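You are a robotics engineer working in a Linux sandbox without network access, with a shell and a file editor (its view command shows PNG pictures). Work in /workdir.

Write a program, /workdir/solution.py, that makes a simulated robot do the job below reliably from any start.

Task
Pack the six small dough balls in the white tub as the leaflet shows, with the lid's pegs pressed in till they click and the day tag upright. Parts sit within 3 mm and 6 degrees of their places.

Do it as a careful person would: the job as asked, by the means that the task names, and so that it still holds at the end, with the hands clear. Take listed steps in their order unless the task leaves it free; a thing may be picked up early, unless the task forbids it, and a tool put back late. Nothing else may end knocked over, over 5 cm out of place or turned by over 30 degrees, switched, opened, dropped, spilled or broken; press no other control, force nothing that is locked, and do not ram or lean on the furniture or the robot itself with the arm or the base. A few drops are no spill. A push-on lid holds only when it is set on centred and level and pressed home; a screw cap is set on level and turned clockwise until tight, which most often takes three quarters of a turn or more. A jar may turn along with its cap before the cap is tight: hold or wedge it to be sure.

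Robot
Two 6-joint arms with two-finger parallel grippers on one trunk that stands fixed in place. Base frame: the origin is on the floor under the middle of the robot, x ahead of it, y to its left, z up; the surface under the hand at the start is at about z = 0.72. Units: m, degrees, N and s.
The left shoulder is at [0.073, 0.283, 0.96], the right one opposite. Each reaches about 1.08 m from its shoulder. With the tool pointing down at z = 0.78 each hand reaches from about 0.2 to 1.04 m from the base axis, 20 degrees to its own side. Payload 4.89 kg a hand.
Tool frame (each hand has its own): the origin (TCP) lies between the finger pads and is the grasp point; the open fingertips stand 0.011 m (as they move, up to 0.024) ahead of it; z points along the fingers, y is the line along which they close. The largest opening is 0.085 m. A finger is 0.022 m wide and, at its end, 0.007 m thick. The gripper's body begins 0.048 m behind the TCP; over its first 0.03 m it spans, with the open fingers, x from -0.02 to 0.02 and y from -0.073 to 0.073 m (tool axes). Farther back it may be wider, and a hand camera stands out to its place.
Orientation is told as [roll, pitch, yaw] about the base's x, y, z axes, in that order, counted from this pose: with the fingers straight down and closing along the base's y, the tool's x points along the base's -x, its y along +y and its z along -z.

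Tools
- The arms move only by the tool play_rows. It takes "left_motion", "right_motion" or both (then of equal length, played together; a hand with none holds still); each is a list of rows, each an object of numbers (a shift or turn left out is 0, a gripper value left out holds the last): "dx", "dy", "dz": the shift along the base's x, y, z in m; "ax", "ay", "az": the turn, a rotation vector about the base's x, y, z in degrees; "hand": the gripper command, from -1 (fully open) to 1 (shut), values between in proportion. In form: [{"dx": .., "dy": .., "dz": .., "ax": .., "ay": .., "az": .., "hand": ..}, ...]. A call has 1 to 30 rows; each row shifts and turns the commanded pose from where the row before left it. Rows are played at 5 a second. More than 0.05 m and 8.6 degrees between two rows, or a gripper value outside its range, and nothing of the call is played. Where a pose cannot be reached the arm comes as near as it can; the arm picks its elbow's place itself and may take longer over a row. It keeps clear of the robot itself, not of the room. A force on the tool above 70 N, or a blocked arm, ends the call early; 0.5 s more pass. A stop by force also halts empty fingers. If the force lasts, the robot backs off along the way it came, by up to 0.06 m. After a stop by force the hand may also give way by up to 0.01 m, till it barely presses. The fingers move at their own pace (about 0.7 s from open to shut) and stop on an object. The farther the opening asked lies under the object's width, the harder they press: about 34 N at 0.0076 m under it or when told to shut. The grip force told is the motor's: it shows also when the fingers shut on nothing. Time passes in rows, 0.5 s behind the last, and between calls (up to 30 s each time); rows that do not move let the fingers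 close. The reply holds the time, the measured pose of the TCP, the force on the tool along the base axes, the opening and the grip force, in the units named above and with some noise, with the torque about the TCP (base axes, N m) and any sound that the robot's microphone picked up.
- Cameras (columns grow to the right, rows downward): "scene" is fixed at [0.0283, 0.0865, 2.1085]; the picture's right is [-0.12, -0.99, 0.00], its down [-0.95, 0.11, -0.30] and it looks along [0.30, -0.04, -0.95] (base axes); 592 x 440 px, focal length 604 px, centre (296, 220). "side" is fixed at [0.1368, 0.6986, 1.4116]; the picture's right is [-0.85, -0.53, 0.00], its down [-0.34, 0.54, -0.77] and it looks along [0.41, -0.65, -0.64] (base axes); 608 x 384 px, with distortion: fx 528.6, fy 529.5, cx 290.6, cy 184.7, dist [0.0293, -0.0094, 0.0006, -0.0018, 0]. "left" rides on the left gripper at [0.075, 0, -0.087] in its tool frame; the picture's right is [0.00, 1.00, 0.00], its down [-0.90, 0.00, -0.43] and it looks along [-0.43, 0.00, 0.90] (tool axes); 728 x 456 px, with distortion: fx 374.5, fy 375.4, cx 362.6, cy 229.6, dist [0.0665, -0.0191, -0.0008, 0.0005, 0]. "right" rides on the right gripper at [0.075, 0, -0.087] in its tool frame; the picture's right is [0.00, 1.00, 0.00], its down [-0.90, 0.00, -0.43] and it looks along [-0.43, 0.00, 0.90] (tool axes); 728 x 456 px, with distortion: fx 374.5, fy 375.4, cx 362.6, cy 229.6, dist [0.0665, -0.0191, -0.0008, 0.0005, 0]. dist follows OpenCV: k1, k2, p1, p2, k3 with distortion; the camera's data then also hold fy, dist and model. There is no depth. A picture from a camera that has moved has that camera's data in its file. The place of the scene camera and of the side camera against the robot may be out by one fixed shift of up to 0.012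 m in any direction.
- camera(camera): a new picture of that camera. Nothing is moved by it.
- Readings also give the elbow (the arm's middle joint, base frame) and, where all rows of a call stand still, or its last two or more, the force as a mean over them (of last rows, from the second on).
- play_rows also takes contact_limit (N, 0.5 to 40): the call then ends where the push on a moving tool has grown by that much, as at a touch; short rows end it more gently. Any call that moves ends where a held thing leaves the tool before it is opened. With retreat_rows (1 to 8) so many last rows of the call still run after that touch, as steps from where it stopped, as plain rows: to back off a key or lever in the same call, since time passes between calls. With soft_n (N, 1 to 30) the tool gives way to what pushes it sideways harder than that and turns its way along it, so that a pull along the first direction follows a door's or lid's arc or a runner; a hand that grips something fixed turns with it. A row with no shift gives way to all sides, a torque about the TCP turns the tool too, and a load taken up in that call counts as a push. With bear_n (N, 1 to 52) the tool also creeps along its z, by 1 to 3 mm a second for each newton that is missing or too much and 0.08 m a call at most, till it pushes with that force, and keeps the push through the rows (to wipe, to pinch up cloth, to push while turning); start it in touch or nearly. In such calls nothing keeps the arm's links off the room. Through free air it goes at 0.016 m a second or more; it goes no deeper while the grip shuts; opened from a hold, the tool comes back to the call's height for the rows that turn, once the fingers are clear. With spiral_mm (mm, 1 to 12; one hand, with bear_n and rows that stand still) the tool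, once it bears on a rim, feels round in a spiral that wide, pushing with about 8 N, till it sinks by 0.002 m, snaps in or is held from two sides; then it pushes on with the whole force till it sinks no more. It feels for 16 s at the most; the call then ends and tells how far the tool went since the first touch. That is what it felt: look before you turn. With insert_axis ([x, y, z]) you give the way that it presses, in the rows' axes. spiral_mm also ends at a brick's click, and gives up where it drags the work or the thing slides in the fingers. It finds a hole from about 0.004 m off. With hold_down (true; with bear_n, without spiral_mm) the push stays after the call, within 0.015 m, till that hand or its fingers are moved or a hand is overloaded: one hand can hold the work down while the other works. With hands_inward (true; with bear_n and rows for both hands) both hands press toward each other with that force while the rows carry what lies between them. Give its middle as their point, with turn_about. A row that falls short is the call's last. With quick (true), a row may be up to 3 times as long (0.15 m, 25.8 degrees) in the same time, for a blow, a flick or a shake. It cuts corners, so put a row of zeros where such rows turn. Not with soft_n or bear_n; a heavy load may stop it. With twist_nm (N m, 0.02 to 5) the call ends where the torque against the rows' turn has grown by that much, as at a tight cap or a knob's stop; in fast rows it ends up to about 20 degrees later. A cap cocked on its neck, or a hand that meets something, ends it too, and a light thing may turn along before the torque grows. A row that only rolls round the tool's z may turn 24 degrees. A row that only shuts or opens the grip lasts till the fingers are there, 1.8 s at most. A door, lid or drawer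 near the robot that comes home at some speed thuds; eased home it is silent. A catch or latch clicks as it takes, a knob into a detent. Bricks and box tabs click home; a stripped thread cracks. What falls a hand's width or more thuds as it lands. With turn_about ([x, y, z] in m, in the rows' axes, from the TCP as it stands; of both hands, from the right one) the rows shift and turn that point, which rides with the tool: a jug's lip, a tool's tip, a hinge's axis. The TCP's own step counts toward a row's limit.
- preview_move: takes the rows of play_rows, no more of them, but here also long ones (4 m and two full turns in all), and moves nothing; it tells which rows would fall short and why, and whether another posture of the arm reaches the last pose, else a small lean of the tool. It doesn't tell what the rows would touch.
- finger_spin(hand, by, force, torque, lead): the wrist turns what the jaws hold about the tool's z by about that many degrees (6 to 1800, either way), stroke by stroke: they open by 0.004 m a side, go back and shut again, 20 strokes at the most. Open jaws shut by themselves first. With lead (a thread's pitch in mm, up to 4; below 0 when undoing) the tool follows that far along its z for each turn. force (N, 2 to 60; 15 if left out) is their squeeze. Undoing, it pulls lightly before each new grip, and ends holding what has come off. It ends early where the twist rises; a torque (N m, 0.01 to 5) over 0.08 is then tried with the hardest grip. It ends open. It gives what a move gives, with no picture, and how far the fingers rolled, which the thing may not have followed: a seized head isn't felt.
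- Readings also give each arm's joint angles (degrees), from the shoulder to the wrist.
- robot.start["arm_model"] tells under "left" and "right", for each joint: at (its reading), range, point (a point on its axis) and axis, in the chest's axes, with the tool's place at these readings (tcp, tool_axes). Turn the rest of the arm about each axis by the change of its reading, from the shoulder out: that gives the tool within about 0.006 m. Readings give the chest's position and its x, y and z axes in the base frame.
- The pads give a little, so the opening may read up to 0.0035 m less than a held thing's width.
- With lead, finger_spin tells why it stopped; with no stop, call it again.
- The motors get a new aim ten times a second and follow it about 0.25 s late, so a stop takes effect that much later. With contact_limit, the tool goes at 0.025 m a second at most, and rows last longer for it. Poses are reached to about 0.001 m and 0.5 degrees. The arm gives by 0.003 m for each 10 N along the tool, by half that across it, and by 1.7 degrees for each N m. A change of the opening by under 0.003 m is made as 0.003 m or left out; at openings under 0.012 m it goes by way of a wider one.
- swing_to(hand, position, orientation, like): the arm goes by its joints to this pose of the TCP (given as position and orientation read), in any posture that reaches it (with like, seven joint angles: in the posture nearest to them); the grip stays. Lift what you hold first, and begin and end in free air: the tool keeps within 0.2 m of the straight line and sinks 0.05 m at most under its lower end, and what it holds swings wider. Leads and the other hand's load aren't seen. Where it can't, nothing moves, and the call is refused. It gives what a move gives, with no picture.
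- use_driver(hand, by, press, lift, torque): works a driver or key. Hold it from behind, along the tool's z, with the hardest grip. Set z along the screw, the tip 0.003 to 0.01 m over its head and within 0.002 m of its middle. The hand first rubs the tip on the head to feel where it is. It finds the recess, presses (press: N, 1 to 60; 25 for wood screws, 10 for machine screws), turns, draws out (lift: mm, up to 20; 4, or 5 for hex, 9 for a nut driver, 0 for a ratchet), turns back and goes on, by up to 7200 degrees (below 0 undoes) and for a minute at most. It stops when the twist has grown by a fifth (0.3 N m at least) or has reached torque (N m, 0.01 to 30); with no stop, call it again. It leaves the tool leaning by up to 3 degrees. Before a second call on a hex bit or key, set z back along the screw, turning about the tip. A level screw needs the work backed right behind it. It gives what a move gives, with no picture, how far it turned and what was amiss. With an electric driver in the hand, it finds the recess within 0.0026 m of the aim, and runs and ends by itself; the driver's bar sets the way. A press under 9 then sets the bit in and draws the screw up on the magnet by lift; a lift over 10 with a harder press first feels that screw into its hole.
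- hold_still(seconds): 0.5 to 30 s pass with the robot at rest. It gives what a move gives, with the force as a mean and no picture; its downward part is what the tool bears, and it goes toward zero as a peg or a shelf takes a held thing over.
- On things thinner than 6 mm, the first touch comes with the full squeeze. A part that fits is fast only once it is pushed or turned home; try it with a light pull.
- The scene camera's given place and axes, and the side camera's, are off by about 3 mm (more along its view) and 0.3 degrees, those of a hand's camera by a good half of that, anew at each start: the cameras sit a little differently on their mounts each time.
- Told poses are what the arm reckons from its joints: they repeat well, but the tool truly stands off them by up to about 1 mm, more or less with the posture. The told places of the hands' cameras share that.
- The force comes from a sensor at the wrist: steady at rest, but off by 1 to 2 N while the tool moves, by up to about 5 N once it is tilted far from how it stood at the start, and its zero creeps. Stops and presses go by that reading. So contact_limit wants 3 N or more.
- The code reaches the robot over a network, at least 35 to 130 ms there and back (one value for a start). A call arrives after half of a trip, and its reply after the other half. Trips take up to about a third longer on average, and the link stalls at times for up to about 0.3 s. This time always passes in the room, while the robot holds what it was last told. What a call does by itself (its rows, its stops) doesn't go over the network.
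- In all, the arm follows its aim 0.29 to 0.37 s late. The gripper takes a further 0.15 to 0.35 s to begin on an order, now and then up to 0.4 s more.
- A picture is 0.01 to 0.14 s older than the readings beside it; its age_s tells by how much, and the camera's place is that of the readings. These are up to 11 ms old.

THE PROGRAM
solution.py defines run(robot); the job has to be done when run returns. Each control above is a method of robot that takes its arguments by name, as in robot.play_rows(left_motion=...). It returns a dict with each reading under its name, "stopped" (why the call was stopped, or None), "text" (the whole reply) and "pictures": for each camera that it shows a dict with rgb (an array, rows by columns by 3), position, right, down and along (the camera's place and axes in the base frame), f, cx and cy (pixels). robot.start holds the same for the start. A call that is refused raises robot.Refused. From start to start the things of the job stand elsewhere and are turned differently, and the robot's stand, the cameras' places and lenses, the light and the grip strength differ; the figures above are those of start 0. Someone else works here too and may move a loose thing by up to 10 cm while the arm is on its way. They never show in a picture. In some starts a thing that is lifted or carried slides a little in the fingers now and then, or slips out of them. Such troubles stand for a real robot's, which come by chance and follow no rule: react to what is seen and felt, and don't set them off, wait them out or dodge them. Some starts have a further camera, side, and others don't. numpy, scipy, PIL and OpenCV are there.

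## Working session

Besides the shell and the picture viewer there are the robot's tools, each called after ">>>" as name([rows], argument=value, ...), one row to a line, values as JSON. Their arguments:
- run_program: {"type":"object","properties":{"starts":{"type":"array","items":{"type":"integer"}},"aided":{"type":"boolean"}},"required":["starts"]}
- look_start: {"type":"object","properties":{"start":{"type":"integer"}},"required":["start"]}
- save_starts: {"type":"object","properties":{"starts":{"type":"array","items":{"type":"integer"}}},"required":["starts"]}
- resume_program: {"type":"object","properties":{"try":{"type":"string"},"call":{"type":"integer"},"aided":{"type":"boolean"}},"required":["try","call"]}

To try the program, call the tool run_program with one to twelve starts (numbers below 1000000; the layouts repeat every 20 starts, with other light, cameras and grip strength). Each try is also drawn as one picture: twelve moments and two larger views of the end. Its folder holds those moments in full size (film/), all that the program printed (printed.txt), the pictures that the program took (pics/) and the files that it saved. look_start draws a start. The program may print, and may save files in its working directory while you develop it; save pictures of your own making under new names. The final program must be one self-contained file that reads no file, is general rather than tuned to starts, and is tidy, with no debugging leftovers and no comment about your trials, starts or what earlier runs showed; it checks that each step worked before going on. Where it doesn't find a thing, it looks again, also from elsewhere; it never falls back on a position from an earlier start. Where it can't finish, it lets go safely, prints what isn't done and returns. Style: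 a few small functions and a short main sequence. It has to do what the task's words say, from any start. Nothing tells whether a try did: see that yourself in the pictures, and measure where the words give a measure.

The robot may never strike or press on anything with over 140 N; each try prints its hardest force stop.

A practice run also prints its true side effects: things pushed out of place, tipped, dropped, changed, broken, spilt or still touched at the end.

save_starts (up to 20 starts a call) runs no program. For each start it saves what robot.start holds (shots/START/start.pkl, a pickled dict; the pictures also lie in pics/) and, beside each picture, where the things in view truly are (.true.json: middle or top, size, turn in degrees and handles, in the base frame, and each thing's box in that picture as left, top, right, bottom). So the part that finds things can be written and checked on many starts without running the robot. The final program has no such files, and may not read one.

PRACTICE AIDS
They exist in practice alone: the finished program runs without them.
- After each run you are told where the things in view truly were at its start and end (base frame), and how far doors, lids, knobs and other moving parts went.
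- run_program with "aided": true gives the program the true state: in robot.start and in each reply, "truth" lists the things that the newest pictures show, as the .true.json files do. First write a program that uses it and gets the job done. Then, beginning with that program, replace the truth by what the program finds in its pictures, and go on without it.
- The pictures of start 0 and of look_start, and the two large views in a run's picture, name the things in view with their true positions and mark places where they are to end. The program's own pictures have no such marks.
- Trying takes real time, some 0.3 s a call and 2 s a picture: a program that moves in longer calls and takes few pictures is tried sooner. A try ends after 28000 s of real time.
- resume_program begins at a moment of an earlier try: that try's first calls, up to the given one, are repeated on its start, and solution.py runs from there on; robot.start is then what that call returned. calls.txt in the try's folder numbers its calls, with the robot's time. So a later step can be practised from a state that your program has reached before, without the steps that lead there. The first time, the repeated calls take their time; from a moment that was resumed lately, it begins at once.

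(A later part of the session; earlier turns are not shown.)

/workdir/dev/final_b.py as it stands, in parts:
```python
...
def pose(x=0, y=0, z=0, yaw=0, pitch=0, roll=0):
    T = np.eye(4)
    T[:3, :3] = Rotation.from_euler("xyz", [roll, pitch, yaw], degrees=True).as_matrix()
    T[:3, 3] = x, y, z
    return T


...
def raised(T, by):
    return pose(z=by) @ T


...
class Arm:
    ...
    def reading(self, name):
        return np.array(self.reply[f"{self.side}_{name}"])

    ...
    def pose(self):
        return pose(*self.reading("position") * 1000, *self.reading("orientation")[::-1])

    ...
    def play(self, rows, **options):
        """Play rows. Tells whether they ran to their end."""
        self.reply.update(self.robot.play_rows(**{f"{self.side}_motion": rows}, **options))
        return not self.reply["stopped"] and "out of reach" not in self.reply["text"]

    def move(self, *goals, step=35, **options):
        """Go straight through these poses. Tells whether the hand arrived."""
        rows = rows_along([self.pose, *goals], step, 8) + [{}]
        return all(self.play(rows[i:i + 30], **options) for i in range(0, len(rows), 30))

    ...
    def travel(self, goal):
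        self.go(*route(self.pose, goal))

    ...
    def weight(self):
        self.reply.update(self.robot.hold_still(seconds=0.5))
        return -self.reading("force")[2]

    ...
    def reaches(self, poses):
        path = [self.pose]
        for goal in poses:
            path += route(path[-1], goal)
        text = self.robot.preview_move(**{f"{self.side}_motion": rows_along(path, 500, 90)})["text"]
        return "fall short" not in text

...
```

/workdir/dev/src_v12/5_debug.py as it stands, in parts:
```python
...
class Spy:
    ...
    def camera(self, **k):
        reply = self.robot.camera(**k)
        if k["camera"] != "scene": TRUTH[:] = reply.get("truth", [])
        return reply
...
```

>>> resume_program(try="050_start313", call=207)

```text
start 313: the program ran to its end; ended at 353 s after 0 calls; force stops 0; side effects: none; picture: runs/057_start313/film.png
truly, at the start (base frame, m): white dough tub middle [0.471, -0.096, 0.746], turned -94.0 degrees; long divider middle [0.319, -0.072, 0.743], turned -77.0 degrees; short divider middle [0.284, -0.08, 0.743], turned -77.0 degrees; short divider middle [0.249, -0.088, 0.743], turned -77.0 degrees; small dough ball middle [0.348, 0.225, 0.741], turned 82.0 degrees; small dough ball middle [0.336, 0.146, 0.741], turned 132.0 degrees; small dough ball middle [0.427, 0.214, 0.741], turned -178.0 degrees; small dough ball middle [0.416, 0.135, 0.741], turned -128.0 degrees; small dough ball middle [0.506, 0.202, 0.741], turned -78.0 degrees; small dough ball middle [0.495, 0.123, 0.741], turned -28.0 degrees; blue tub lid middle [0.441, -0.341, 0.736], turned -2.0 degrees; yellow day tag middle [0.262, -0.35, 0.748], turned -87.0 degrees; red locking peg middle [0.257, -0.253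, 0.741], turned 93.0 degrees; red locking peg middle [0.26, -0.296, 0.741], turned 93.0 degrees; leaflet middle [0.728, -0.147, 0.841], turned -90.0 degrees; oiled steel tray middle [0.421, 0.174, 0.724], turned -98.0 degrees
truly, at the end (base frame, m): white dough tub middle [0.471, -0.097, 0.746], turned -94.0 degrees; long divider middle [0.48, -0.098, 0.741], turned -94.0 degrees; short divider middle [0.478, -0.134, 0.741], turned 176.0 degrees; short divider middle [0.483, -0.062, 0.741], turned 176.0 degrees; small dough ball middle [0.348, 0.225, 0.741], turned 82.0 degrees; small dough ball middle [0.512, -0.172, 0.741], turned 113.0 degrees; small dough ball middle [0.427, 0.214, 0.741], turned -178.0 degrees; small dough ball middle [0.416, 0.135, 0.741], turned -128.0 degrees; small dough ball middle [0.506, 0.202, 0.741], turned -78.0 degrees; small dough ball middle [0.495, 0.123, 0.741], turned -28.0 degrees; blue tub lid middle [0.441, -0.341, 0.736], turned -2.0 degrees; yellow day tag middle [0.262, -0.35, 0.748], turned -87.0 degrees; red locking peg middle [0.257, -0.253, 0.741], turned 93.0 degrees; red locking peg middle [0.26, -0.296, 0.741], turned 93.0 degrees; oiled steel tray middle [0.421, 0.174, 0.724], turned -98.0 degrees; divider rack middle [0.284, -0.08, 0.729], turned -78.0 degrees
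truly, parts that move: brown takeaway box left lid wing turns from 90 (shut) to 0 (open) degrees: 0 at the start, 0 to 0 on the way, 0 at the end; brown takeaway box lid turns from 90 (shut) to 0 (open) degrees: 0 at the start, 0 to 0 on the way, 0 at the end; brown takeaway box lid flap turns from 90 (shut) to 0 (open) degrees: 0 at the start, 0 to 0 on the way, 0 at the end
START 352.5 0.064 0.1 [0.2, 0.7, 0.5] [0.4159, 0.1345, 0.7577] None
['clock: 352.5', "left joints allow a turn about the tool's z of: [160.0, -180.0]"]
```

```bash
cd /workdir && cat > solution.py <<'EOF'
def run(robot):
    def hand(o): return 1 - o / 42.65
    def show(s): return f"{s['clock']:.1f}:{s['left_finger_gap']*1000:.1f}/{s['left_grip_force']}" + ("!" if s.get("stopped") else "")
    def trace(o, n=8):
        s = robot.play_rows(left_motion=[{"dz": 0.0001, "hand": hand(o)}])
        out = [show(s)]
        for i in range(n):
            out.append(show(robot.camera(camera="scene")))
        print(o, *out)
    robot.play_rows(left_motion=[{"dz": 0.03}, {"dz": 0.03}, {}])
    for o in (45, 64, 45, 64, 52, 48, 45, 64, 48, 45, 42, 39):
        trace(o)
EOF
```

```text
(no output)
```

>>> resume_program(try="050_start313", call=207)

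```text
start 313: the program crashed; ended at 355 s after 3 calls; force stops 0; side effects: none; picture: runs/058_start313/film.png
truly, at the start (base frame, m): white dough tub middle [0.471, -0.096, 0.746], turned -94.0 degrees; long divider middle [0.319, -0.072, 0.743], turned -77.0 degrees; short divider middle [0.284, -0.08, 0.743], turned -77.0 degrees; short divider middle [0.249, -0.088, 0.743], turned -77.0 degrees; small dough ball middle [0.348, 0.225, 0.741], turned 82.0 degrees; small dough ball middle [0.336, 0.146, 0.741], turned 132.0 degrees; small dough ball middle [0.427, 0.214, 0.741], turned -178.0 degrees; small dough ball middle [0.416, 0.135, 0.741], turned -128.0 degrees; small dough ball middle [0.506, 0.202, 0.741], turned -78.0 degrees; small dough ball middle [0.495, 0.123, 0.741], turned -28.0 degrees; blue tub lid middle [0.441, -0.341, 0.736], turned -2.0 degrees; yellow day tag middle [0.262, -0.35, 0.748], turned -87.0 degrees; red locking peg middle [0.257, -0.253, 0.741], turned 93.0 degrees; red locking peg middle [0.26, -0.296, 0.741], turned 93.0 degrees; leaflet middle [0.728, -0.147, 0.841], turned -90.0 degrees; oiled steel tray middle [0.421, 0.174, 0.724], turned -98.0 degrees
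truly, at the end (base frame, m): white dough tub middle [0.471, -0.097, 0.746], turned -94.0 degrees; long divider middle [0.48, -0.098, 0.741], turned -94.0 degrees; short divider middle [0.478, -0.134, 0.741], turned 176.0 degrees; short divider middle [0.483, -0.062, 0.741], turned 176.0 degrees; small dough ball middle [0.348, 0.225, 0.741], turned 82.0 degrees; small dough ball middle [0.512, -0.172, 0.741], turned 113.0 degrees; small dough ball middle [0.427, 0.214, 0.741], turned -178.0 degrees; small dough ball middle [0.416, 0.135, 0.741], turned -128.0 degrees; small dough ball middle [0.506, 0.202, 0.741], turned -78.0 degrees; small dough ball middle [0.495, 0.123, 0.741], turned -28.0 degrees; blue tub lid middle [0.441, -0.341, 0.736], turned -2.0 degrees; yellow day tag middle [0.262, -0.35, 0.748], turned -87.0 degrees; red locking peg middle [0.257, -0.253, 0.741], turned 93.0 degrees; red locking peg middle [0.26, -0.296, 0.741], turned 93.0 degrees; oiled steel tray middle [0.421, 0.174, 0.724], turned -98.0 degrees; divider rack middle [0.284, -0.08, 0.729], turned -78.0 degrees
Traceback (most recent call last):
  File "solution.py", line 12, in run
    trace(o)
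    ~~~~~^^^
  File "solution.py", line 8, in trace
    out.append(show(robot.camera(camera="scene")))
               ~~~~^^^^^^^^^^^^^^^^^^^^^^^^^^^^^^
  File "solution.py", line 3, in show
    def show(s): return f"{s['clock']:.1f}:{s['left_finger_gap']*1000:.1f}/{s['left_grip_force']}" + ("!" if s.get("stopped") else "")
                           ~^^^^^^^^^
KeyError: 'clock'
```

```bash
cd /workdir && cat > solution.py <<'EOF'
def run(robot):
    def hand(o): return 1 - o / 42.65
    def grip(o): return robot.play_rows(left_motion=[{"hand": hand(o)}, {}, {}])
    robot.play_rows(left_motion=[{"dz": 0.03}, {"dz": 0.03}, {}])
    print(list(robot.camera(camera="left")), list(robot.preview_move(left_motion=[{"dz": 0.001}])))
    for a, b in ((64, 45), (52, 45), (49, 45), (48, 45), (45, 42)):
        out = []
        for k in (0, 0, 0, 1, 1, 2, 3, 5):
            grip(80); t = grip(a)
            s = robot.play_rows(left_motion=[{"dz": 0.0002 * (-1) ** k, "hand": hand(b)}] + [{"dz": 0.0001}] * k)
            e = robot.hold_still(seconds=0.5)
            out.append(f"[{t['left_finger_gap']*1000:.1f} {s['clock'] - t['clock']:.1f}s {s['left_finger_gap']*1000:.1f} {e['left_finger_gap']*1000:.1f}]")
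        print(a, b, *out)
EOF
```

```text
(no output)
```

>>> resume_program(try="050_start313", call=207)

```text
start 313: the program ran to its end; ended at 622 s after 163 calls; force stops 0; side effects: none; picture: runs/059_start313/film.png
truly, at the start (base frame, m): white dough tub middle [0.471, -0.096, 0.746], turned -94.0 degrees; long divider middle [0.319, -0.072, 0.743], turned -77.0 degrees; short divider middle [0.284, -0.08, 0.743], turned -77.0 degrees; short divider middle [0.249, -0.088, 0.743], turned -77.0 degrees; small dough ball middle [0.348, 0.225, 0.741], turned 82.0 degrees; small dough ball middle [0.336, 0.146, 0.741], turned 132.0 degrees; small dough ball middle [0.427, 0.214, 0.741], turned -178.0 degrees; small dough ball middle [0.416, 0.135, 0.741], turned -128.0 degrees; small dough ball middle [0.506, 0.202, 0.741], turned -78.0 degrees; small dough ball middle [0.495, 0.123, 0.741], turned -28.0 degrees; blue tub lid middle [0.441, -0.341, 0.736], turned -2.0 degrees; yellow day tag middle [0.262, -0.35, 0.748], turned -87.0 degrees; red locking peg middle [0.257, -0.253, 0.741], turned 93.0 degrees; red locking peg middle [0.26, -0.296, 0.741], turned 93.0 degrees; leaflet middle [0.728, -0.147, 0.841], turned -90.0 degrees; oiled steel tray middle [0.421, 0.174, 0.724], turned -98.0 degrees
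truly, at the end (base frame, m): white dough tub middle [0.471, -0.097, 0.746], turned -94.0 degrees; long divider middle [0.48, -0.098, 0.741], turned -94.0 degrees; short divider middle [0.478, -0.134, 0.741], turned 176.0 degrees; short divider middle [0.483, -0.062, 0.741], turned 176.0 degrees; small dough ball middle [0.348, 0.225, 0.741], turned 82.0 degrees; small dough ball middle [0.512, -0.172, 0.741], turned 113.0 degrees; small dough ball middle [0.427, 0.214, 0.741], turned -178.0 degrees; small dough ball middle [0.416, 0.135, 0.741], turned -128.0 degrees; small dough ball middle [0.506, 0.202, 0.741], turned -78.0 degrees; small dough ball middle [0.495, 0.123, 0.741], turned -28.0 degrees; blue tub lid middle [0.441, -0.341, 0.736], turned -2.0 degrees; yellow day tag middle [0.262, -0.35, 0.748], turned -87.0 degrees; red locking peg middle [0.257, -0.253, 0.741], turned 93.0 degrees; red locking peg middle [0.26, -0.296, 0.741], turned 93.0 degrees; oiled steel tray middle [0.421, 0.174, 0.724], turned -98.0 degrees; divider rack middle [0.284, -0.08, 0.729], turned -78.0 degrees
['stopped', 'text', 'taken', 'pictures'] ['stopped', 'text', 'every row is in reach', 'pictures']
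64 45 [64.0 1.8s 44.8 44.8] [64.0 1.6s 44.8 44.8] [64.0 1.6s 44.8 44.8] [64.0 1.5s 44.8 44.8] [64.0 1.6s 44.8 44.8] [64.0 1.8s 44.8 44.8] [64.0 1.9s 44.8 44.8] [64.0 2.4s 44.8 44.8]
52 45 [52.0 1.4s 44.8 44.8] [52.0 1.3s 44.8 44.8] [52.0 1.4s 44.8 44.8] [52.0 1.6s 44.8 44.8] [52.0 1.3s 44.8 44.8] [52.0 1.8s 44.8 44.8] [52.0 2.0s 44.8 44.8] [52.0 2.6s 44.8 44.8]
49 45 [48.8 1.6s 44.8 44.8] [48.8 1.6s 44.8 44.8] [48.8 1.7s 44.8 44.8] [48.8 1.9s 44.8 44.8] [48.8 1.9s 44.8 44.8] [48.8 1.3s 44.8 44.8] [48.8 1.6s 44.8 44.8] [48.8 1.9s 44.8 44.8]
48 45 [48.0 1.6s 44.8 44.8] [48.0 1.6s 44.8 44.8] [47.6 1.6s 44.8 44.8] [47.6 1.9s 44.8 44.8] [47.6 1.8s 44.8 44.8] [47.6 1.4s 44.8 44.8] [47.6 1.6s 44.8 44.8] [47.6 2.0s 44.8 44.8]
45 42 [44.8 1.7s 41.6 41.6] [44.8 1.7s 41.6 41.6] [44.8 1.6s 41.6 41.6] [44.8 1.2s 41.6 41.6] [44.8 1.9s 41.6 41.6] [44.8 1.4s 41.6 41.6] [44.8 1.6s 41.6 41.6] [44.8 2.0s 41.6 41.6]
```

```bash
cd /workdir && cat > dev/probe7.py <<'EOF'
def run(robot):
    def hand(o): return 1 - o / 42.65
    def grip(o): return robot.play_rows(left_motion=[{"hand": hand(o)}, {}, {}])
    def show(s): return f"{s['left_finger_gap']*1000:.1f}/{s['left_grip_force']}" + ("!" if s.get("stopped") else "")
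    for i in range(N):
        out = [show(grip(o)) for o in SEQ]
        e = robot.hold_still(seconds=0.5)
        print(*out, show(e), e["left_force"][2], end=" | " if i % 3 < 2 else "\n")
        grip(64)
EOF
(echo "N, SEQ = 24, (45,)"; cat dev/probe7.py) > solution.py; grep -n "^BALL" -B3 -A6 src/1_shapes.py; grep -n "def fingertip" -A22 src/1_shapes.py
```

```text
124-SHORT = Shape("short divider", BLUE, [box(x, 2, z, 0.5) for x, z in [
125-    (71.5, (17, 34)), ((2.6, 71.5), (0, 34)), ((-71.5, -2.6), (0, 34))]],
126-    marks=np.array([(0, 0, z) for z in range(2, 13, 2)]))
127:BALL = Shape("dough ball", CREAM, [rings((10, 0), (19, 3.3), (22, 6), (24.3, 9.3), (25.6, 12.7), (26, 16), (25.6, 19.5),
128-                                         (24.3, 23), (22, 26), (17, 30), (10, 32.8), (0, 34))],
129-             period=0, marks=np.empty((0, 3)))
130-LID = Shape("lid", BLUE, [box(111, 76, (7, 11), 1), box(136, 16, (7, 11)), box(35, 8, (11, 32), 1),
131-                          box(106, 71, (0, 7), 1)])
132-PEG = Shape("peg", RED, [rings((8.8, 17.3), (8.8, 30.5), (7.8, 31.5)), rings((2.5, 0), (3.9, 1.5), (3.9, 17.3))],
133-            period=0)
167:def fingertip(gap):
168-    """How far the fingertips stand ahead of the TCP at an opening."""
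169-    return 24.4 - 13.4 * (gap / 85) ** 3
170-
171-
172-def gripper(gap):
173-    """The fingers and their links as convex solids in the hand's frame."""
174-    tip, h = -fingertip(gap), gap / 2
175-    solids = [box(11, (h, h + 7), (tip, tip + 38)), box(8, (h, h + 13), (tip + 6, tip + 38)),
176-              np.vstack([box(15, (h, h + 14), (tip + 39, tip + 39)),
177-                         box(12, (h + 32, h + 32), (tip + 49, tip + 49)), box(20, (6, 73), (60, 70))])]
178-    return solids + [s * (1, -1, 1) for s in solids]
179-
180-
181-@functools.cache
182-def gripper_points(gap):
183-    """Points along the edges of the fingers, the gripper's body and its camera."""
184-    solids = gripper(gap) + [box(40, 40, (80, 250)), box((-100, -40), 22, (75, 110))]
185-    return np.vstack([np.linspace(a, b, int(norm(a - b) / 3) + 2) for solid in solids
186-                      for a, b in itertools.combinations(solid, 2) if (a != b).sum() < 3 or len(solid) > 8])
187-
188-
```

>>> resume_program(try="050_start313", call=207)

```text
start 313: the program ran to its end; ended at 471 s after 72 calls; force stops 0; side effects: db ball3 broken; picture: runs/060_start313/film.png
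truly, at the start (base frame, m): white dough tub middle [0.471, -0.096, 0.746], turned -94.0 degrees; long divider middle [0.319, -0.072, 0.743], turned -77.0 degrees; short divider middle [0.284, -0.08, 0.743], turned -77.0 degrees; short divider middle [0.249, -0.088, 0.743], turned -77.0 degrees; small dough ball middle [0.348, 0.225, 0.741], turned 82.0 degrees; small dough ball middle [0.336, 0.146, 0.741], turned 132.0 degrees; small dough ball middle [0.427, 0.214, 0.741], turned -178.0 degrees; small dough ball middle [0.416, 0.135, 0.741], turned -128.0 degrees; small dough ball middle [0.506, 0.202, 0.741], turned -78.0 degrees; small dough ball middle [0.495, 0.123, 0.741], turned -28.0 degrees; blue tub lid middle [0.441, -0.341, 0.736], turned -2.0 degrees; yellow day tag middle [0.262, -0.35, 0.748], turned -87.0 degrees; red locking peg middle [0.257, -0.253, 0.741], turned 93.0 degrees; red locking peg middle [0.26, -0.296, 0.741], turned 93.0 degrees; leaflet middle [0.728, -0.147, 0.841], turned -90.0 degrees; oiled steel tray middle [0.421, 0.174, 0.724], turned -98.0 degrees
truly, at the end (base frame, m): white dough tub middle [0.471, -0.097, 0.746], turned -94.0 degrees; long divider middle [0.48, -0.098, 0.741], turned -94.0 degrees; short divider middle [0.478, -0.134, 0.741], turned 176.0 degrees; short divider middle [0.483, -0.062, 0.741], turned 176.0 degrees; small dough ball middle [0.348, 0.225, 0.741], turned 82.0 degrees; small dough ball middle [0.512, -0.172, 0.741], turned 113.0 degrees; small dough ball middle [0.427, 0.214, 0.741], turned -178.0 degrees; small dough ball middle [0.416, 0.135, 0.741], turned -130.0 degrees; small dough ball middle [0.506, 0.202, 0.741], turned -78.0 degrees; small dough ball middle [0.495, 0.123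, 0.741], turned -28.0 degrees; blue tub lid middle [0.441, -0.341, 0.736], turned -2.0 degrees; yellow day tag middle [0.262, -0.35, 0.748], turned -87.0 degrees; red locking peg middle [0.257, -0.253, 0.741], turned 93.0 degrees; red locking peg middle [0.26, -0.296, 0.741], turned 93.0 degrees; oiled steel tray middle [0.421, 0.174, 0.724], turned -98.0 degrees; divider rack middle [0.284, -0.08, 0.729], turned -78.0 degrees
45.6/0.1! 45.6/0.9 -0.3 | 44.8/1.4 44.8/1.7 1.6 | 44.8/1.4 44.8/1.9 1.4
44.4/1.8 44.4/1.9 2.5 | 44.4/2.5 44.4/1.7 2.4 | 44.4/1.2 44.4/1.5 1.5
45.6/0.7! 45.6/0.6 0.2 | 44.8/1.0 44.8/1.8 1.6 | 45.6/0.5! 45.6/0.8 0.2
44.8/1.5 44.8/1.4 1.5 | 44.4/1.5 44.4/2.0 2.5 | 44.4/1.5 44.4/1.5 2.4
44.4/1.8 44.4/1.6 1.9 | 44.4/1.8 44.4/1.4 2.2 | 44.4/1.2 44.4/1.6 2.7
44.4/1.6 44.4/1.6 2.5 | 45.6/0.7! 45.6/0.7 0.0 | 44.4/1.5 44.4/1.8 1.3
45.6/0.1! 45.6/1.3 -0.6 | 45.6/0.9! 45.6/0.9 -0.7 | 44.4/1.1 44.4/1.6 1.2
44.0/1.9 44.0/1.4 2.2 | 45.2/1.1 45.2/1.1 1.1 | 44.8/1.3 44.8/1.2 1.3
```

```bash
cd /workdir && (echo "N, SEQ = 18, (54, 51, 48, 45)"; cat dev/probe7.py) > solution.py
```

```text
(no output)
```

>>> resume_program(try="050_start313", call=207)

```text
start 313: the program ran to its end; ended at 517 s after 108 calls; force stops 0; side effects: db ball3 broken; picture: runs/061_start313/film.png
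truly, at the start (base frame, m): white dough tub middle [0.471, -0.096, 0.746], turned -94.0 degrees; long divider middle [0.319, -0.072, 0.743], turned -77.0 degrees; short divider middle [0.284, -0.08, 0.743], turned -77.0 degrees; short divider middle [0.249, -0.088, 0.743], turned -77.0 degrees; small dough ball middle [0.348, 0.225, 0.741], turned 82.0 degrees; small dough ball middle [0.336, 0.146, 0.741], turned 132.0 degrees; small dough ball middle [0.427, 0.214, 0.741], turned -178.0 degrees; small dough ball middle [0.416, 0.135, 0.741], turned -128.0 degrees; small dough ball middle [0.506, 0.202, 0.741], turned -78.0 degrees; small dough ball middle [0.495, 0.123, 0.741], turned -28.0 degrees; blue tub lid middle [0.441, -0.341, 0.736], turned -2.0 degrees; yellow day tag middle [0.262, -0.35, 0.748], turned -87.0 degrees; red locking peg middle [0.257, -0.253, 0.741], turned 93.0 degrees; red locking peg middle [0.26, -0.296, 0.741], turned 93.0 degrees; leaflet middle [0.728, -0.147, 0.841], turned -90.0 degrees; oiled steel tray middle [0.421, 0.174, 0.724], turned -98.0 degrees
truly, at the end (base frame, m): white dough tub middle [0.471, -0.097, 0.746], turned -94.0 degrees; long divider middle [0.48, -0.098, 0.741], turned -94.0 degrees; short divider middle [0.478, -0.134, 0.741], turned 176.0 degrees; short divider middle [0.483, -0.062, 0.741], turned 176.0 degrees; small dough ball middle [0.348, 0.225, 0.741], turned 82.0 degrees; small dough ball middle [0.512, -0.172, 0.741], turned 113.0 degrees; small dough ball middle [0.427, 0.214, 0.741], turned -178.0 degrees; small dough ball middle [0.417, 0.135, 0.741], turned -130.0 degrees; small dough ball middle [0.506, 0.202, 0.741], turned -78.0 degrees; small dough ball middle [0.495, 0.123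, 0.741], turned -28.0 degrees; blue tub lid middle [0.441, -0.341, 0.736], turned -2.0 degrees; yellow day tag middle [0.262, -0.35, 0.748], turned -87.0 degrees; red locking peg middle [0.257, -0.253, 0.741], turned 93.0 degrees; red locking peg middle [0.26, -0.296, 0.741], turned 93.0 degrees; oiled steel tray middle [0.421, 0.174, 0.724], turned -98.0 degrees; divider rack middle [0.284, -0.08, 0.729], turned -78.0 degrees
54.0/0.1 50.8/0.9 48.0/0.5! 45.6/0.5! 45.6/0.6 -0.2 | 54.4/0.0 51.2/0.0 48.4/0.0 44.4/1.3 44.4/2.0 1.6 | 54.4/0.0 51.2/0.1 48.4/0.0 45.6/0.5! 45.6/1.0 -0.4
54.4/0.2 51.2/0.1 48.4/0.0 44.4/2.1 44.4/1.9 2.0 | 54.0/0.2 50.8/0.1 48.0/0.0 44.8/1.4 44.8/1.6 1.8 | 54.4/0.1 51.2/0.1 48.4/0.0 44.4/1.7 44.4/1.5 1.8
54.4/0.0 51.2/0.0 48.4/0.0 45.6/0.6! 45.6/1.6 0.0 | 54.4/0.1 51.2/0.2 48.0/0.1 44.4/1.7 44.4/1.5 1.4 | 54.4/0.0 51.2/0.0 48.4/0.1 45.6/0.9! 45.6/0.5 -0.4
54.4/0.0 51.2/0.1 48.4/0.0 45.6/0.9! 45.6/1.1 -0.7 | 54.4/0.2 51.2/0.0 48.4/0.0 44.8/1.8 44.8/1.5 1.2 | 54.4/0.1 51.2/0.1 48.4/0.1 45.6/0.8! 45.6/0.0 -0.6
54.4/0.1 51.2/0.0 48.4/0.1 44.4/1.5 44.4/1.5 1.1 | 54.4/0.0 51.2/0.0 48.4/0.0 44.8/1.1 44.8/1.5 1.4 | 53.6/0.0 50.4/0.1 47.6/0.4 44.4/1.4 44.4/1.6 2.2
54.0/0.1 51.2/0.1 48.0/0.1 44.4/1.9 44.4/1.6 1.7 | 54.4/0.0 51.2/0.1 48.4/0.2 44.4/1.6 44.4/1.5 1.8 | 54.4/0.1 51.2/0.1 48.4/0.1 44.4/1.6 44.4/1.8 1.5
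```

```bash
cd /workdir && for r in runs/004_start0 runs/005_start0 runs/006_start*; do echo == $r; head -c 2500 $r/printed.txt; done; grep -ln "ball" dev/probe*.py
```

```text
== runs/004_start0
  err [-0.2  0.9  1.1] [-0.4 -0.2  0.2] 4.5
  err [-0.1  0.9  0.9] [-0.3 -0.2  0. ] 5.8
  err [-0.2 -0.1  0.1] [0.3 0.2 0. ] 6.6
  err [ 0.8 -0.3  0. ] [-0.2  0.3 -0. ] 7.5
  err [-0.4  0.   0.2] [ 0.2 -0.3 -0. ] 8.4
  err [-0.1  0.1 -0.5] [-0.3 -0.2  0. ] 9.3
down
  err [-0.6 -0.1  0. ] [-0.3 -0.2  0. ] 10.9
up
  err [-0.2  0.5 -0.3] [-0.3 -0.3  0. ] 12.6
  err [-0.1  0.5 -0.2] [-0.3 -0.2  0. ] 13.5
  err [ 0.9  0.1 -0.2] [-0.3 -0.2  0. ] 14.3
  err [ 0.9  0.1 -0.2] [-0.3 -0.2  0. ] 15.2
  err [ 0.9  0.2 -0.2] [-0.3 -0.2  0. ] 16.0
  err [ 0.9  0.1 -0.2] [-0.3 -0.2  0. ] 16.9
  err [ 0.9  0.1 -0.2] [0.3 0.2 0. ] 17.8
  err [ 1.   0.1 -0.2] [0.3 0.2 0. ] 18.6
  err [ 0.8  0.4 -0.1] [-0.  -0.1 -0.2] 21.7
  err [-0.2  0.7 -0.1] [-0.1  0.   0. ] 22.9
  err [ 0.8 -0.5  0. ] [0. 0. 0.] 23.8
  err [-0.3 -0.3  0.2] [-0.1  0.   0. ] 24.6
  err [0.  0.6 0.1] [-0.1  0.   0. ] 25.5
  err [-0.1 -0.3  0. ] [0. 0. 0.] 26.4
down
  err [-0.5 -0.5 -0.6] [-0.1  0.   0. ] 28.0
up
  err [-0.2 -0.1 -0.4] [0. 0. 0.] 29.7
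  err [-0.2 -0.2 -0.5] [-0.1  0.   0. ] 30.5
  err [ 0.7 -0.3 -0.5] [-0.1  0.   0. ] 31.4
  err [ 0.7 -0.3 -0.5] [-0.1  0.   0. ] 32.2
  err [ 0.7 -0.3 -0.5] [-0.1  0.   0. ] 33.1
  err [ 0.6 -0.4 -0.6] [0.5 0.  0. ] 34.0
  err [ 0.6 -0.4 -0.5] [0.4 0.  0. ] 34.8
  err [ 0.5 -0.6 -0.7] [ 0.9 -0.1  0. ] 35.7
58 50.7 [0.374, 0.2639, 0.7555] [-0.5, 0.0, 45.2] F [0.1, 0.1, 0.0] M [-0.01, 0.03, 0.01] gap 0.0585 0.0 None
55 52.0 [0.374, 0.2639, 0.7555] [-0.5, 0.0, 45.2] F [0.2, 0.1, 0.1] M [-0.02, 0.04, 0.02] gap 0.0553 0.1 None
52 53.2 [0.374, 0.2639, 0.7555] [-0.5, 0.0, 45.2] F [0.0, 0.2, 0.0] M [-0.02, 0.02, 0.01] gap 0.0525 0.0 None
49 55.1 [0.3741, 0.2639, 0.755] [-0.3, 0.3, 45.2] F [0.3, -0.1, 0.2] M [0.0, 0.03, 0.01] gap 0.0493 0.5 stopped in row 3 (left hand): the held thing left the tool; the commanded pose is now the measured one
 56.6 [0.3734, 0.264, 0.7995] [-0.3, 0.2, 45.2] F [0.0, -0.2, -0.3] M [0.03, -0.01, 0.0] gap 0.0493 0.1 None
 58.1 [0.3748, 0.2637, 0.7553] [-0.3, 0.2, 45.2] F [0.3, 0.4, -0.1] M [-0.05, 0.04, 0.02] gap 0.0493 0.6 None
52 59.4 [0.3747, 0.2637, 0.7554] [-0.3, 0.2, 45.2] F [0.2, 0.1, 0.4] M [0.0, 0.02, 0.02] gap 0.052 0.0 None
55 60.6 [0.3747, 0.2637, 0.7554] [-0.3, 0.2, 45.2] F [0.3, 0.2, 0.5] M [-0.01, 0.04, 0.02] gap 0.0553 0.1 None
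58 61.9 [0.3747, 0.2637, 0.7554] [-0.3, 0.2, 45.2] F [0.3, 0.3, 0.2] M [-0.03, 0.03, 0.02] gap 0.058 0.0 None
55 67.8 [0.4492, 0.1783, 0.7551] [-0.3, 0.2, 45.2] F [0.7, -0.7, 0.6] M [0.11, 0.11, 0.02] == runs/005_start0
tub [(0.88, [544.0, -35.0, -93.0]), (0.24, [545.2, -9.9, -93.2]), (0.17, [443.7, -443.8, 0.2])]
fix [ 0.13  1.56  0.29 -0.23  0.12 -0.12] [542.14 -37.1  720.   -93.11   0.     0.  ] [0.94, 0.69, 0.83, 0.85, 0.81]
long divider [(0.39, [392.5, -34.2, -90.6]), (0.16, [392.7, -12.4, -90.6]), (0.12, [392.0, -79.1, -90.5]), (0.11, [392.2, -57.3, -90.6]), (0.09, [392.9, 8.8, -90.6]), (0.08, [361.0, -66.8, -90.6])]
  refit long divider [0.2, -0.03, 0.0, -0.04, 0.0, 0.0] 0.28
  down 37.4 [393.0, -34.1, 764.8, 89.5, -0.1, 0.1] F [ 0.  -0.1  0.7] M [0.03 0.   0.02] gap 15.5 0.0 None []
  shut 39.0 [393.0, -34.1, 764.8, 89.5, -0.2, 0.1] F [-0.1 -0.1  0.7] M [ 0.02 -0.01  0.01] gap 4.0 29.5 None []
  held [ -0.44   0.5  -38.8   -0.12   0.2   -0.1 ]
  up 40.7 [392.7, -34.3, 795.1, 89.5, -0.1, 0.1] F [-0.5  0.3 -0.7] M [-0.04 -0.07 -0.01] gap 4.0 30.3 None []
  refit tub [-0.61, -0.09, 0.0, 0.03, 0.0, 0.0] 0.85
  over 45.2 [542.1, -36.2, 815.8, 87.0, 0.0, -0.1] F [-0.4  0.2 -0.1] M [-0.02 -0.05  0.  ] gap 4.0 29.8 None []
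  err [-0.15  0.    1.    0.08  0.   -0.1 ]
  in 48.2 [542.2, -35.9, 763.0, 87.0, -0.1, -0.1] F [-0.1  0.7  2. ] M [-0.02 -0.1   0.07] gap 4.0 29.8 None []
  err [ 0.15 -0.08  0.2   0.08 -0.1  -0.1 ]
  out 51.1 [542.4, -35.7, 842.2, 87.0, -0.1, -0.1] F [-0.5  0.4 -0.1] M [-0.06 -0.08  0.  ] gap 12.0 0.1 None []
short divider [(0.73, [320.8, -33.5, -90.5]), (0.31, [356.8, -33.7, -90.6]), (0.2, [321.0, -14.0, -90.5]), (0.19, [320.6, -53.0, -90.6]), (0.09, [356.5, -59.6, -90.5]), (0.04, [359.5, -9.5, -93.2])]
  refit short divider [0.29, -0.37, 0.0, -0.06, 0.0, 0.0] 0.28
  down 65.0 [320.8, -54.8, 764.4, 89.3, -0.1, -0.1] F [-0.5  0.1  0.9] M [ 0.   -0.08  0.02] gap 16.0 0.0 None []
  shut 66.4 [320.8, -54.7, 764.4, 89.3, -0.1, -0.1] F [-0.4  0.   0.6] M [ 0.01 -0.06  0.02] gap 4.0 30.5 None []
  held [ 20.88   0.71 -38.44   0.1    0.1    0.1 ]
  up 68.1 [320.8, -54.8, 794.2, 89.3, -0.1, -0.1] F [-0.4  0.1 -0.9] M [ 0.   -0.06  0.  ] gap 4.0 30.4 None []
  refit tub [0.25, 0.15, 0.0, -0.02, 0.0, 0.0] 0.91
  over 74.0 [520.2, -72.5, 815.1, -3.2, -0.1, -0.2] F [-0.5 -0.1  0.3] M [ 0.02 -0.08  0.01] gap 4.0 30.4 None []
  err [ 0.83 -0.89  0.66 -0.1  -0.1  -0.2 ]
  in 77.1 [520.1, -72.5, 762.3, -3.2, -0.1, -0.1] F [-2.6 -0.9  6.3] M [0.01 0.06 0.03] gap 4.0 30.7 None []
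  err [ 0.73 -0.9  -0.14 -0.1  -0.1  -0.1 ]
  out 80.2 [520.2, -72.7, 841.2, -3.2, -0.1, -0.2] F [-0.7 -0.1 -0.4] M [ 0.01 -0.1   0.  ] gap 12.0 0.1 None []
short divider [(0.35, [356.7, -33.9== runs/006_start0
{'stopped': None, 'text': "right hand would fall short: row 4 (row 4: the arm would meet the robot's body; short by 0.026 m and 1.0 degrees; no clear posture reaches the last pose from here; it does with the tool turned by [-15.0, -1.0, 0.0] degrees about the base axes)", 'right hand would fall short': "row 4 (row 4: the arm would meet the robot's body; short by 0.026 m and 1.0 degrees; no clear posture reaches the last pose from here; it does with the tool turned by [-15.0, -1.0, 0.0] degrees about the base axes)", 'pictures': {}}
{'stopped': None, 'text': 'every row is in reach', 'every row is in reach': '', 'pictures': {}}
yaw 0
200 ####....
230 ####....
260 ####....
290 ###.....
320 ##......
yaw 45
200 ########
230 ####....
260 ####....
290 ###.....
320 ##......
yaw 90
200 ########
230 ########
260 ####....
290 ###.....
320 ##......
yaw -45
200 ########
230 ####....
260 ####....
290 ###.....
320 ##......
yaw -90
200 ########
230 ########
260 ####....
290 ###.....
320 ##......
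yaw 165
200 ####....
230 ####....
260 ####....
290 ###.....
320 ##......
yaw -165
200 ########
230 ########
260 ########
290 ###.####
320 ##..####
clock: 32.0
left_position: [0.4797, 0.5195, 1.0297]
left_orientation: [0.0, 0.0, 0.0]
left_force: [0.9, 0.3, 0.2]
left_moment: [-0.04, 0.12, 0.01]
left_finger_gap: 0.0853
left_grip_force: 0.1
left_joint angles: [-31.4, -9.0, 0.0, 115.0, 106.0, 90.0, -31.4]
left_elbow: [0.007, 0.379, 1.3799]
right_po
angles: [-31.4, -9.0, 0.0, 115.0, 106.0, 90.0, -31.4]
left_elbow: [0.007, 0.379, 1.3799]
right_position: [0.2807, -0.2999, 0.8218]
right_orientation: [0.1, -0.1, 3.7]
right_force: [-0.4, -0.1, 0.2]
right_moment: [0.01, -0.05, 0.02]
right_finger_gap: 0.0853
right_grip_force: 0.0
right_joint angles: [-3.9, -20.1, 0.0, 159.0, 139.0, 89.9, -7.6]
right_elbow: [-0.0849, -0.4031, 1.359]
right hand out of reach, approached as far as the arm can: row 2 (row 2: the arm would meet the robot's body; short by 0.022 m and 0.0 degrees)
right joints allow a turn about the tool's z of: [180.0, -160.0]
chest position: [-0.0, -0.0001, 0.96]
chest axes: [[1.0, 0.0, 0.0001], [0.0, 1.0, 0.0], [-0.0001, 0.0, 1.0]]
[ 3.80400000e+02 -2.99500000e+02  8.72300000e+02  4.20000000e+00
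  1.27222187e-14  1.00000000e-01]
dev/probe1.py
dev/probe2.py
dev/probe3.py
dev/probe4.py
```

```bash
cd /workdir && tail -n 16 runs/004_start0/printed.txt | cut -c1-170; grep -n "gap 4[0-9]\|gap 5[0-9]\|gap 3[0-9]" runs/005_start0/printed.txt | head -40 | sed 's/M \[[^]]*\]//' | cut -c1-150
```

```text
  err [ 0.6 -0.4 -0.5] [0.4 0.  0. ] 34.8
  err [ 0.5 -0.6 -0.7] [ 0.9 -0.1  0. ] 35.7
58 50.7 [0.374, 0.2639, 0.7555] [-0.5, 0.0, 45.2] F [0.1, 0.1, 0.0] M [-0.01, 0.03, 0.01] gap 0.0585 0.0 None
55 52.0 [0.374, 0.2639, 0.7555] [-0.5, 0.0, 45.2] F [0.2, 0.1, 0.1] M [-0.02, 0.04, 0.02] gap 0.0553 0.1 None
52 53.2 [0.374, 0.2639, 0.7555] [-0.5, 0.0, 45.2] F [0.0, 0.2, 0.0] M [-0.02, 0.02, 0.01] gap 0.0525 0.0 None
49 55.1 [0.3741, 0.2639, 0.755] [-0.3, 0.3, 45.2] F [0.3, -0.1, 0.2] M [0.0, 0.03, 0.01] gap 0.0493 0.5 stopped in row 3 (left hand): the held thing left the tool; the co
 56.6 [0.3734, 0.264, 0.7995] [-0.3, 0.2, 45.2] F [0.0, -0.2, -0.3] M [0.03, -0.01, 0.0] gap 0.0493 0.1 None
 58.1 [0.3748, 0.2637, 0.7553] [-0.3, 0.2, 45.2] F [0.3, 0.4, -0.1] M [-0.05, 0.04, 0.02] gap 0.0493 0.6 None
52 59.4 [0.3747, 0.2637, 0.7554] [-0.3, 0.2, 45.2] F [0.2, 0.1, 0.4] M [0.0, 0.02, 0.02] gap 0.052 0.0 None
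55 60.6 [0.3747, 0.2637, 0.7554] [-0.3, 0.2, 45.2] F [0.3, 0.2, 0.5] M [-0.01, 0.04, 0.02] gap 0.0553 0.1 None
58 61.9 [0.3747, 0.2637, 0.7554] [-0.3, 0.2, 45.2] F [0.3, 0.3, 0.2] M [-0.03, 0.03, 0.02] gap 0.058 0.0 None
55 67.8 [0.4492, 0.1783, 0.7551] [-0.3, 0.2, 45.2] F [0.7, -0.7, 0.6] M [0.11, 0.11, 0.02] gap 0.0553 0.0 None
51 69.4 [0.4492, 0.1783, 0.7551] [-0.3, 0.2, 45.2] F [0.7, -0.6, 0.4] M [0.1, 0.11, 0.02] gap 0.0512 0.1 None
48 70.7 [0.4493, 0.1782, 0.7553] [-0.3, 0.2, 45.2] F [0.6, -0.4, 1.1] M [0.07, 0.09, 0.02] gap 0.0475 1.1 None
45 72.3 [0.4493, 0.1782, 0.7557] [-0.3, 0.2, 45.2] F [0.6, -0.5, 1.6] M [0.09, 0.1, 0.02] gap 0.0455 2.9 None
42 73.8 [0.4493, 0.1782, 0.7561] [-0.4, 0.2, 45.2] F [0.3, -0.1, 3.5] M [0.06, 0.11, 0.01] gap 0.0435 4.8 None
44:  shut 145.2 [447.9, 178.2, 757.1, 42.0, -0.3, -0.0] F [0.2 0.7 0.5]  gap 46.0 1.6 None []
46:  up 146.9 [448.7, 178.3, 786.7, 42.0, -0.3, -0.0] F [ 0.6  0.2 -1. ]  gap 46.0 1.5 None []
48:  over 153.4 [575.2, -110.8, 806.3, 42.0, -0.1, -0.0] F [ 0.   0.1 -0.4]  gap 46.0 1.8 None []
50:  in 156.5 [575.5, -110.9, 757.5, 42.0, -0.1, -0.0] F [ 0.3 -0.1  0.5]  gap 46.0 2.0 None []
52:  open 157.9 [575.5, -110.9, 757.6, 42.0, -0.1, -0.0] F [0.4 0.  0.8]  gap 53.5 0.1 None []
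55:  shut 172.9 [528.4, 173.1, 758.3, 42.0, -0.1, -0.0] F [0.6 0.1 2.9]  gap 46.0 3.9 None []
57:  up 174.6 [528.1, 173.1, 786.6, 42.0, -0.1, -0.0] F [ 1.   0.6 -0.6]  gap 46.0 3.2 None []
59:  over 180.9 [502.2, -106.9, 807.0, 42.0, -0.1, -0.0] F [0.5 0.1 0. ]  gap 46.0 2.8 None []
61:  in 184.0 [502.4, -107.1, 757.9, 42.0, -0.1, 0.1] F [-0.4  0.   0.9]  gap 46.0 3.0 None []
63:  open 185.4 [502.6, -107.1, 756.8, 42.0, -0.1, 0.1] F [ 0.3  0.2 -0.2]  gap 53.5 0.1 None []
66:  shut 200.6 [533.8, 253.2, 758.0, 42.0, -0.1, -0.0] F [0.  0.8 2.7]  gap 46.0 3.6 None []
68:  up 202.3 [533.6, 253.3, 786.8, 42.0, -0.1, 0.1] F [ 0.4  0.3 -0.7]  gap 46.0 3.2 None []
70:  over 208.6 [579.9, -38.5, 806.3, 42.0, -0.1, 0.1] F [0.4 0.2 0.1]  gap 46.0 2.9 None []
72:  in 211.7 [580.1, -38.7, 757.9, 42.0, -0.1, 0.1] F [0.4 0.3 1.9]  gap 46.0 3.1 None []
74:  open 213.5 [580.0, -38.6, 756.9, 42.0, -0.1, 0.1] F [ 0.6 -0.3  0. ]  gap 53.5 0.1 None []
77:  shut 228.7 [453.3, 258.5, 757.7, 42.0, -0.1, -0.0] F [-0.3 -0.4  3.3]  gap 46.0 3.7 None []
79:  up 230.4 [454.2, 258.4, 786.7, 42.0, -0.1, 0.1] F [ 0.3 -0.2 -0.9]  gap 46.0 2.2 None []
81:  over 236.7 [505.9, -33.8, 806.2, 42.0, -0.1, 0.1] F [ 0.2  0.1 -0.2]  gap 46.0 2.5 None []
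83:  in 239.8 [505.9, -33.7, 757.6, 42.0, -0.1, 0.1] F [0.2 0.3 2. ]  gap 46.0 3.2 None []
85:  open 241.2 [505.7, -33.6, 756.6, 42.0, -0.1, 0.1] F [0.6 0.2 0.2]  gap 53.5 0.1 None []
88:  shut 255.0 [382.1, 9.7, 759.0, 42.0, 0.0, 0.5] F [-1.2  1.7  7.4]  gap 45.2 2.1 None []
90:  up 256.7 [382.9, 10.0, 786.6, 42.0, -0.1, 0.1] F [ 0.9  0.3 -0.6]  gap 44.7 0.0 None []
92:  over 262.4 [583.8, 34.0, 806.4, 42.0, -0.1, 0.1] F [0.8 0.  0.7]  gap 44.7 0.0 None []
94:  in 265.5 [584.3, 33.9, 756.7, 42.0, -0.1, 0.1] F [0.3 0.2 1. ]  gap 44.7 0.1 None []
96:  open 266.9 [584.3, 33.8, 756.7, 42.0, -0.1, 0.2] F [ 0.3 -0.4  1. ]  gap 53.5 0.2 None []
99:  shut 281.1 [381.5, 29.5, 759.4, 42.0, -0.2, -0.4] F [ 0.6 -1.   6.1]  gap 45.2 1.2 None []
101:  up 282.8 [381.3, 30.6, 786.2, 42.0, -0.1, 0.1] F [0.7 0.5 0.1]  gap 44.7 0.1 None []
103:  over 288.1 [509.7, 38.0, 805.9, 42.0, -0.1, 0.2] F [ 0.6  0.3 -0.2]  gap 44.7 0.0 None []
105:  in 291.2 [510.2, 37.4, 756.9, 42.0, -0.1, 0.1] F [0.3 0.5 0.4]  gap 44.7 0.1 None []
107:  open 292.6 [510.2, 37.4, 757.0, 42.0, -0.1, 0.1] F [0.3 0.5 0.4]  gap 53.5 0.1 None []
117:  down 318.8 [478.9, -284.3, 758.8, -2.4, 0.1, -0.1] F [-0.3 -0.2  0.6]  gap 30.5 0.0 None []
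129:  down 349.9 [278.0, -201.2, 768.5, 90.0, 0.0, 0.1] F [-0.3  0.   0.7]  gap 31.5 0.2 None []
152:  down 383.5 [281.4, -244.5, 769.6, 90.0, -0.3, 0.0] F [-0.3  0.2  1. ]  gap 31.5 0.0 None []
175:  down 411.7 [281.5, -300.1, 821.7, 4.0, 0.0, -0.2] F [-0.4  0.2  0.8]  gap 54.5 0.1 None []
```

```bash
cd /workdir && cat > solution.py <<'EOF'
import cv2, numpy as np
def run(robot):
    def hand(o): return 1 - o / 42.65
    def grip(o): return robot.play_rows(left_motion=[{"hand": hand(o)}, {}, {}])
    def show(s): return f"{s['left_finger_gap']*1000:.1f}/{s['left_grip_force']}/{s['left_force']}" + ("!" if s.get("stopped") else "")
    def pic(): return robot.camera(camera="left")["pictures"]["left"]["rgb"][200:456, 230:500]
    ims = [pic()]
    for o in (45, 64, 45, 64):
        print(o, show(grip(o)), show(robot.hold_still(seconds=0.5)))
        ims.append(pic())
    cv2.imwrite("dent.png", cv2.resize(np.hstack(ims), None, fx=1.2, fy=1.2)[..., ::-1])
EOF
```

```text
(no output)
```

>>> resume_program(try="050_start313", call=207)

```text
start 313: the program ran to its end; ended at 366 s after 13 calls; force stops 0; side effects: db ball3 broken; picture: runs/062_start313/film.png
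truly, at the start (base frame, m): white dough tub middle [0.471, -0.096, 0.746], turned -94.0 degrees; long divider middle [0.319, -0.072, 0.743], turned -77.0 degrees; short divider middle [0.284, -0.08, 0.743], turned -77.0 degrees; short divider middle [0.249, -0.088, 0.743], turned -77.0 degrees; small dough ball middle [0.348, 0.225, 0.741], turned 82.0 degrees; small dough ball middle [0.336, 0.146, 0.741], turned 132.0 degrees; small dough ball middle [0.427, 0.214, 0.741], turned -178.0 degrees; small dough ball middle [0.416, 0.135, 0.741], turned -128.0 degrees; small dough ball middle [0.506, 0.202, 0.741], turned -78.0 degrees; small dough ball middle [0.495, 0.123, 0.741], turned -28.0 degrees; blue tub lid middle [0.441, -0.341, 0.736], turned -2.0 degrees; yellow day tag middle [0.262, -0.35, 0.748], turned -87.0 degrees; red locking peg middle [0.257, -0.253, 0.741], turned 93.0 degrees; red locking peg middle [0.26, -0.296, 0.741], turned 93.0 degrees; leaflet middle [0.728, -0.147, 0.841], turned -90.0 degrees; oiled steel tray middle [0.421, 0.174, 0.724], turned -98.0 degrees
truly, at the end (base frame, m): white dough tub middle [0.471, -0.097, 0.746], turned -94.0 degrees; long divider middle [0.48, -0.098, 0.741], turned -94.0 degrees; short divider middle [0.478, -0.134, 0.741], turned 176.0 degrees; short divider middle [0.483, -0.062, 0.741], turned 176.0 degrees; small dough ball middle [0.348, 0.225, 0.741], turned 82.0 degrees; small dough ball middle [0.512, -0.172, 0.741], turned 113.0 degrees; small dough ball middle [0.427, 0.214, 0.741], turned -178.0 degrees; small dough ball middle [0.416, 0.134, 0.741], turned -129.0 degrees; small dough ball middle [0.506, 0.202, 0.741], turned -78.0 degrees; small dough ball middle [0.495, 0.123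, 0.741], turned -28.0 degrees; blue tub lid middle [0.441, -0.341, 0.736], turned -2.0 degrees; yellow day tag middle [0.262, -0.35, 0.748], turned -87.0 degrees; red locking peg middle [0.257, -0.253, 0.741], turned 93.0 degrees; red locking peg middle [0.26, -0.296, 0.741], turned 93.0 degrees; oiled steel tray middle [0.421, 0.174, 0.724], turned -98.0 degrees; divider rack middle [0.284, -0.08, 0.729], turned -78.0 degrees
45 45.6/1.1/[0.3, 0.5, -0.4]! 45.6/0.8/[0.4, 0.5, -0.4]
64 63.6/0.1/[0.2, 0.4, 0.1] 63.6/0.1/[0.1, 0.6, 0.1]
45 44.8/1.3/[0.0, 0.6, 1.3] 44.8/1.3/[0.2, 0.6, 1.3]
64 64.4/0.0/[0.1, 0.3, 0.1] 64.4/0.1/[0.1, 0.3, 0.2]
```

View /workdir/runs/062_start313/dent.png

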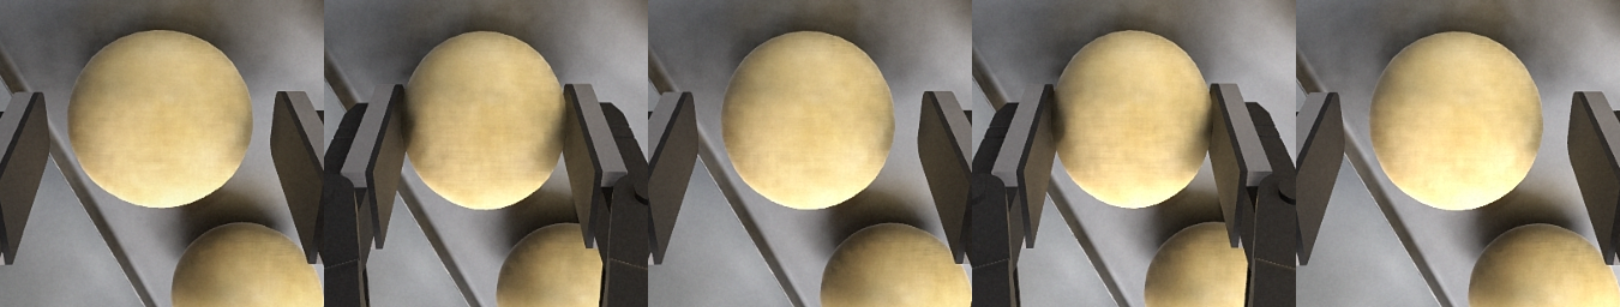

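```bash
cd /workdir && cat > dev/dent.py <<'EOF'

class Failed2(Exception): pass
def log(*a): pass
def travelled(a): pass
def note(*a): pass
def six(*a): return ""
def width(robot, side):
    rgb = robot.camera(camera=side)["pictures"][side]["rgb"].astype(float)
    crop = rgb[200:400, 230:500]
    m = ((crop[..., 0] - crop[..., 2]) > 0.17 * crop[..., 0] + 8).astype(np.uint8)
    m = cv2.morphologyEx(m, cv2.MORPH_OPEN, np.ones((5, 5), np.uint8))
    n, lab = cv2.connectedComponents(m)
    m = lab == lab[95, 133]
    return np.sort(m[50:130].sum(1))[-7:].mean()
def run(robot):
    reply = dict(robot.start)
    balls = [np.array(t["centre"]) * 1000 for t in robot.start["truth"] if t["name"] == "small dough ball"]
    arm = Arm(robot, "left", reply)
    rng = np.random.default_rng(int(balls[0][0] * 10))
    order = rng.permutation(len(CONDITIONS))
    def show(): return f"{arm.gap:.1f}/{arm.reading('grip_force')}/{arm.reading('force')[2]}"
    for i, c in enumerate(balls):
        name, dz, dy, seq = CONDITIONS[order[i % len(order)]]
        hand = pose(c[0], c[1], c[2] + 16 + dz, -30 if c[0] < 560 else 0) @ pose(y=dy)
        if not arm.reaches([hand]): continue
        arm.travel(hand @ pose(z=50)); arm.grip(64); arm.go(hand, step=12)
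        before, out = width(robot, "left"), []
        for o in seq:
            out.append(close(arm, o, show))
        z = arm.pose[2, 3] - c[2]
        arm.move(raised(hand, 20), step=8); arm.weight(); up = show()
        arm.move(hand, step=8); arm.opening = 0; arm.grip(64)
        after = width(robot, "left")
        print(f"R {name} ball{i} z{z:.1f} dent {52 * (1 - after / before):.1f} :", *out, "up", up)
        arm.go(hand @ pose(z=50))
def close(arm, o, show):
    ok = arm.play([{"hand": 1 - o / 42.65}, {}, {}])
    return show() + ("" if ok else "!")
EOF
cat > dent.sh <<'EOF'
#!/bin/bash
cd /workdir; (cat src/[1-3]*.py; echo "CONDITIONS = $1"; cat dev/dent.py; echo "$2") > solution.py
EOF
chmod +x dent.sh; ./dent.sh '[("A",0,0,(45,)),("B",-2.5,0,(45,)),("C",2.5,0,(45,)),("D",0,0,(47,)),("E",0,0,(49,46)),("F",0,1.5,(45,))]'; grep -n "class Failed" src/*.py
```

```text
src/1_shapes.py:28:class Failed(Exception):
```

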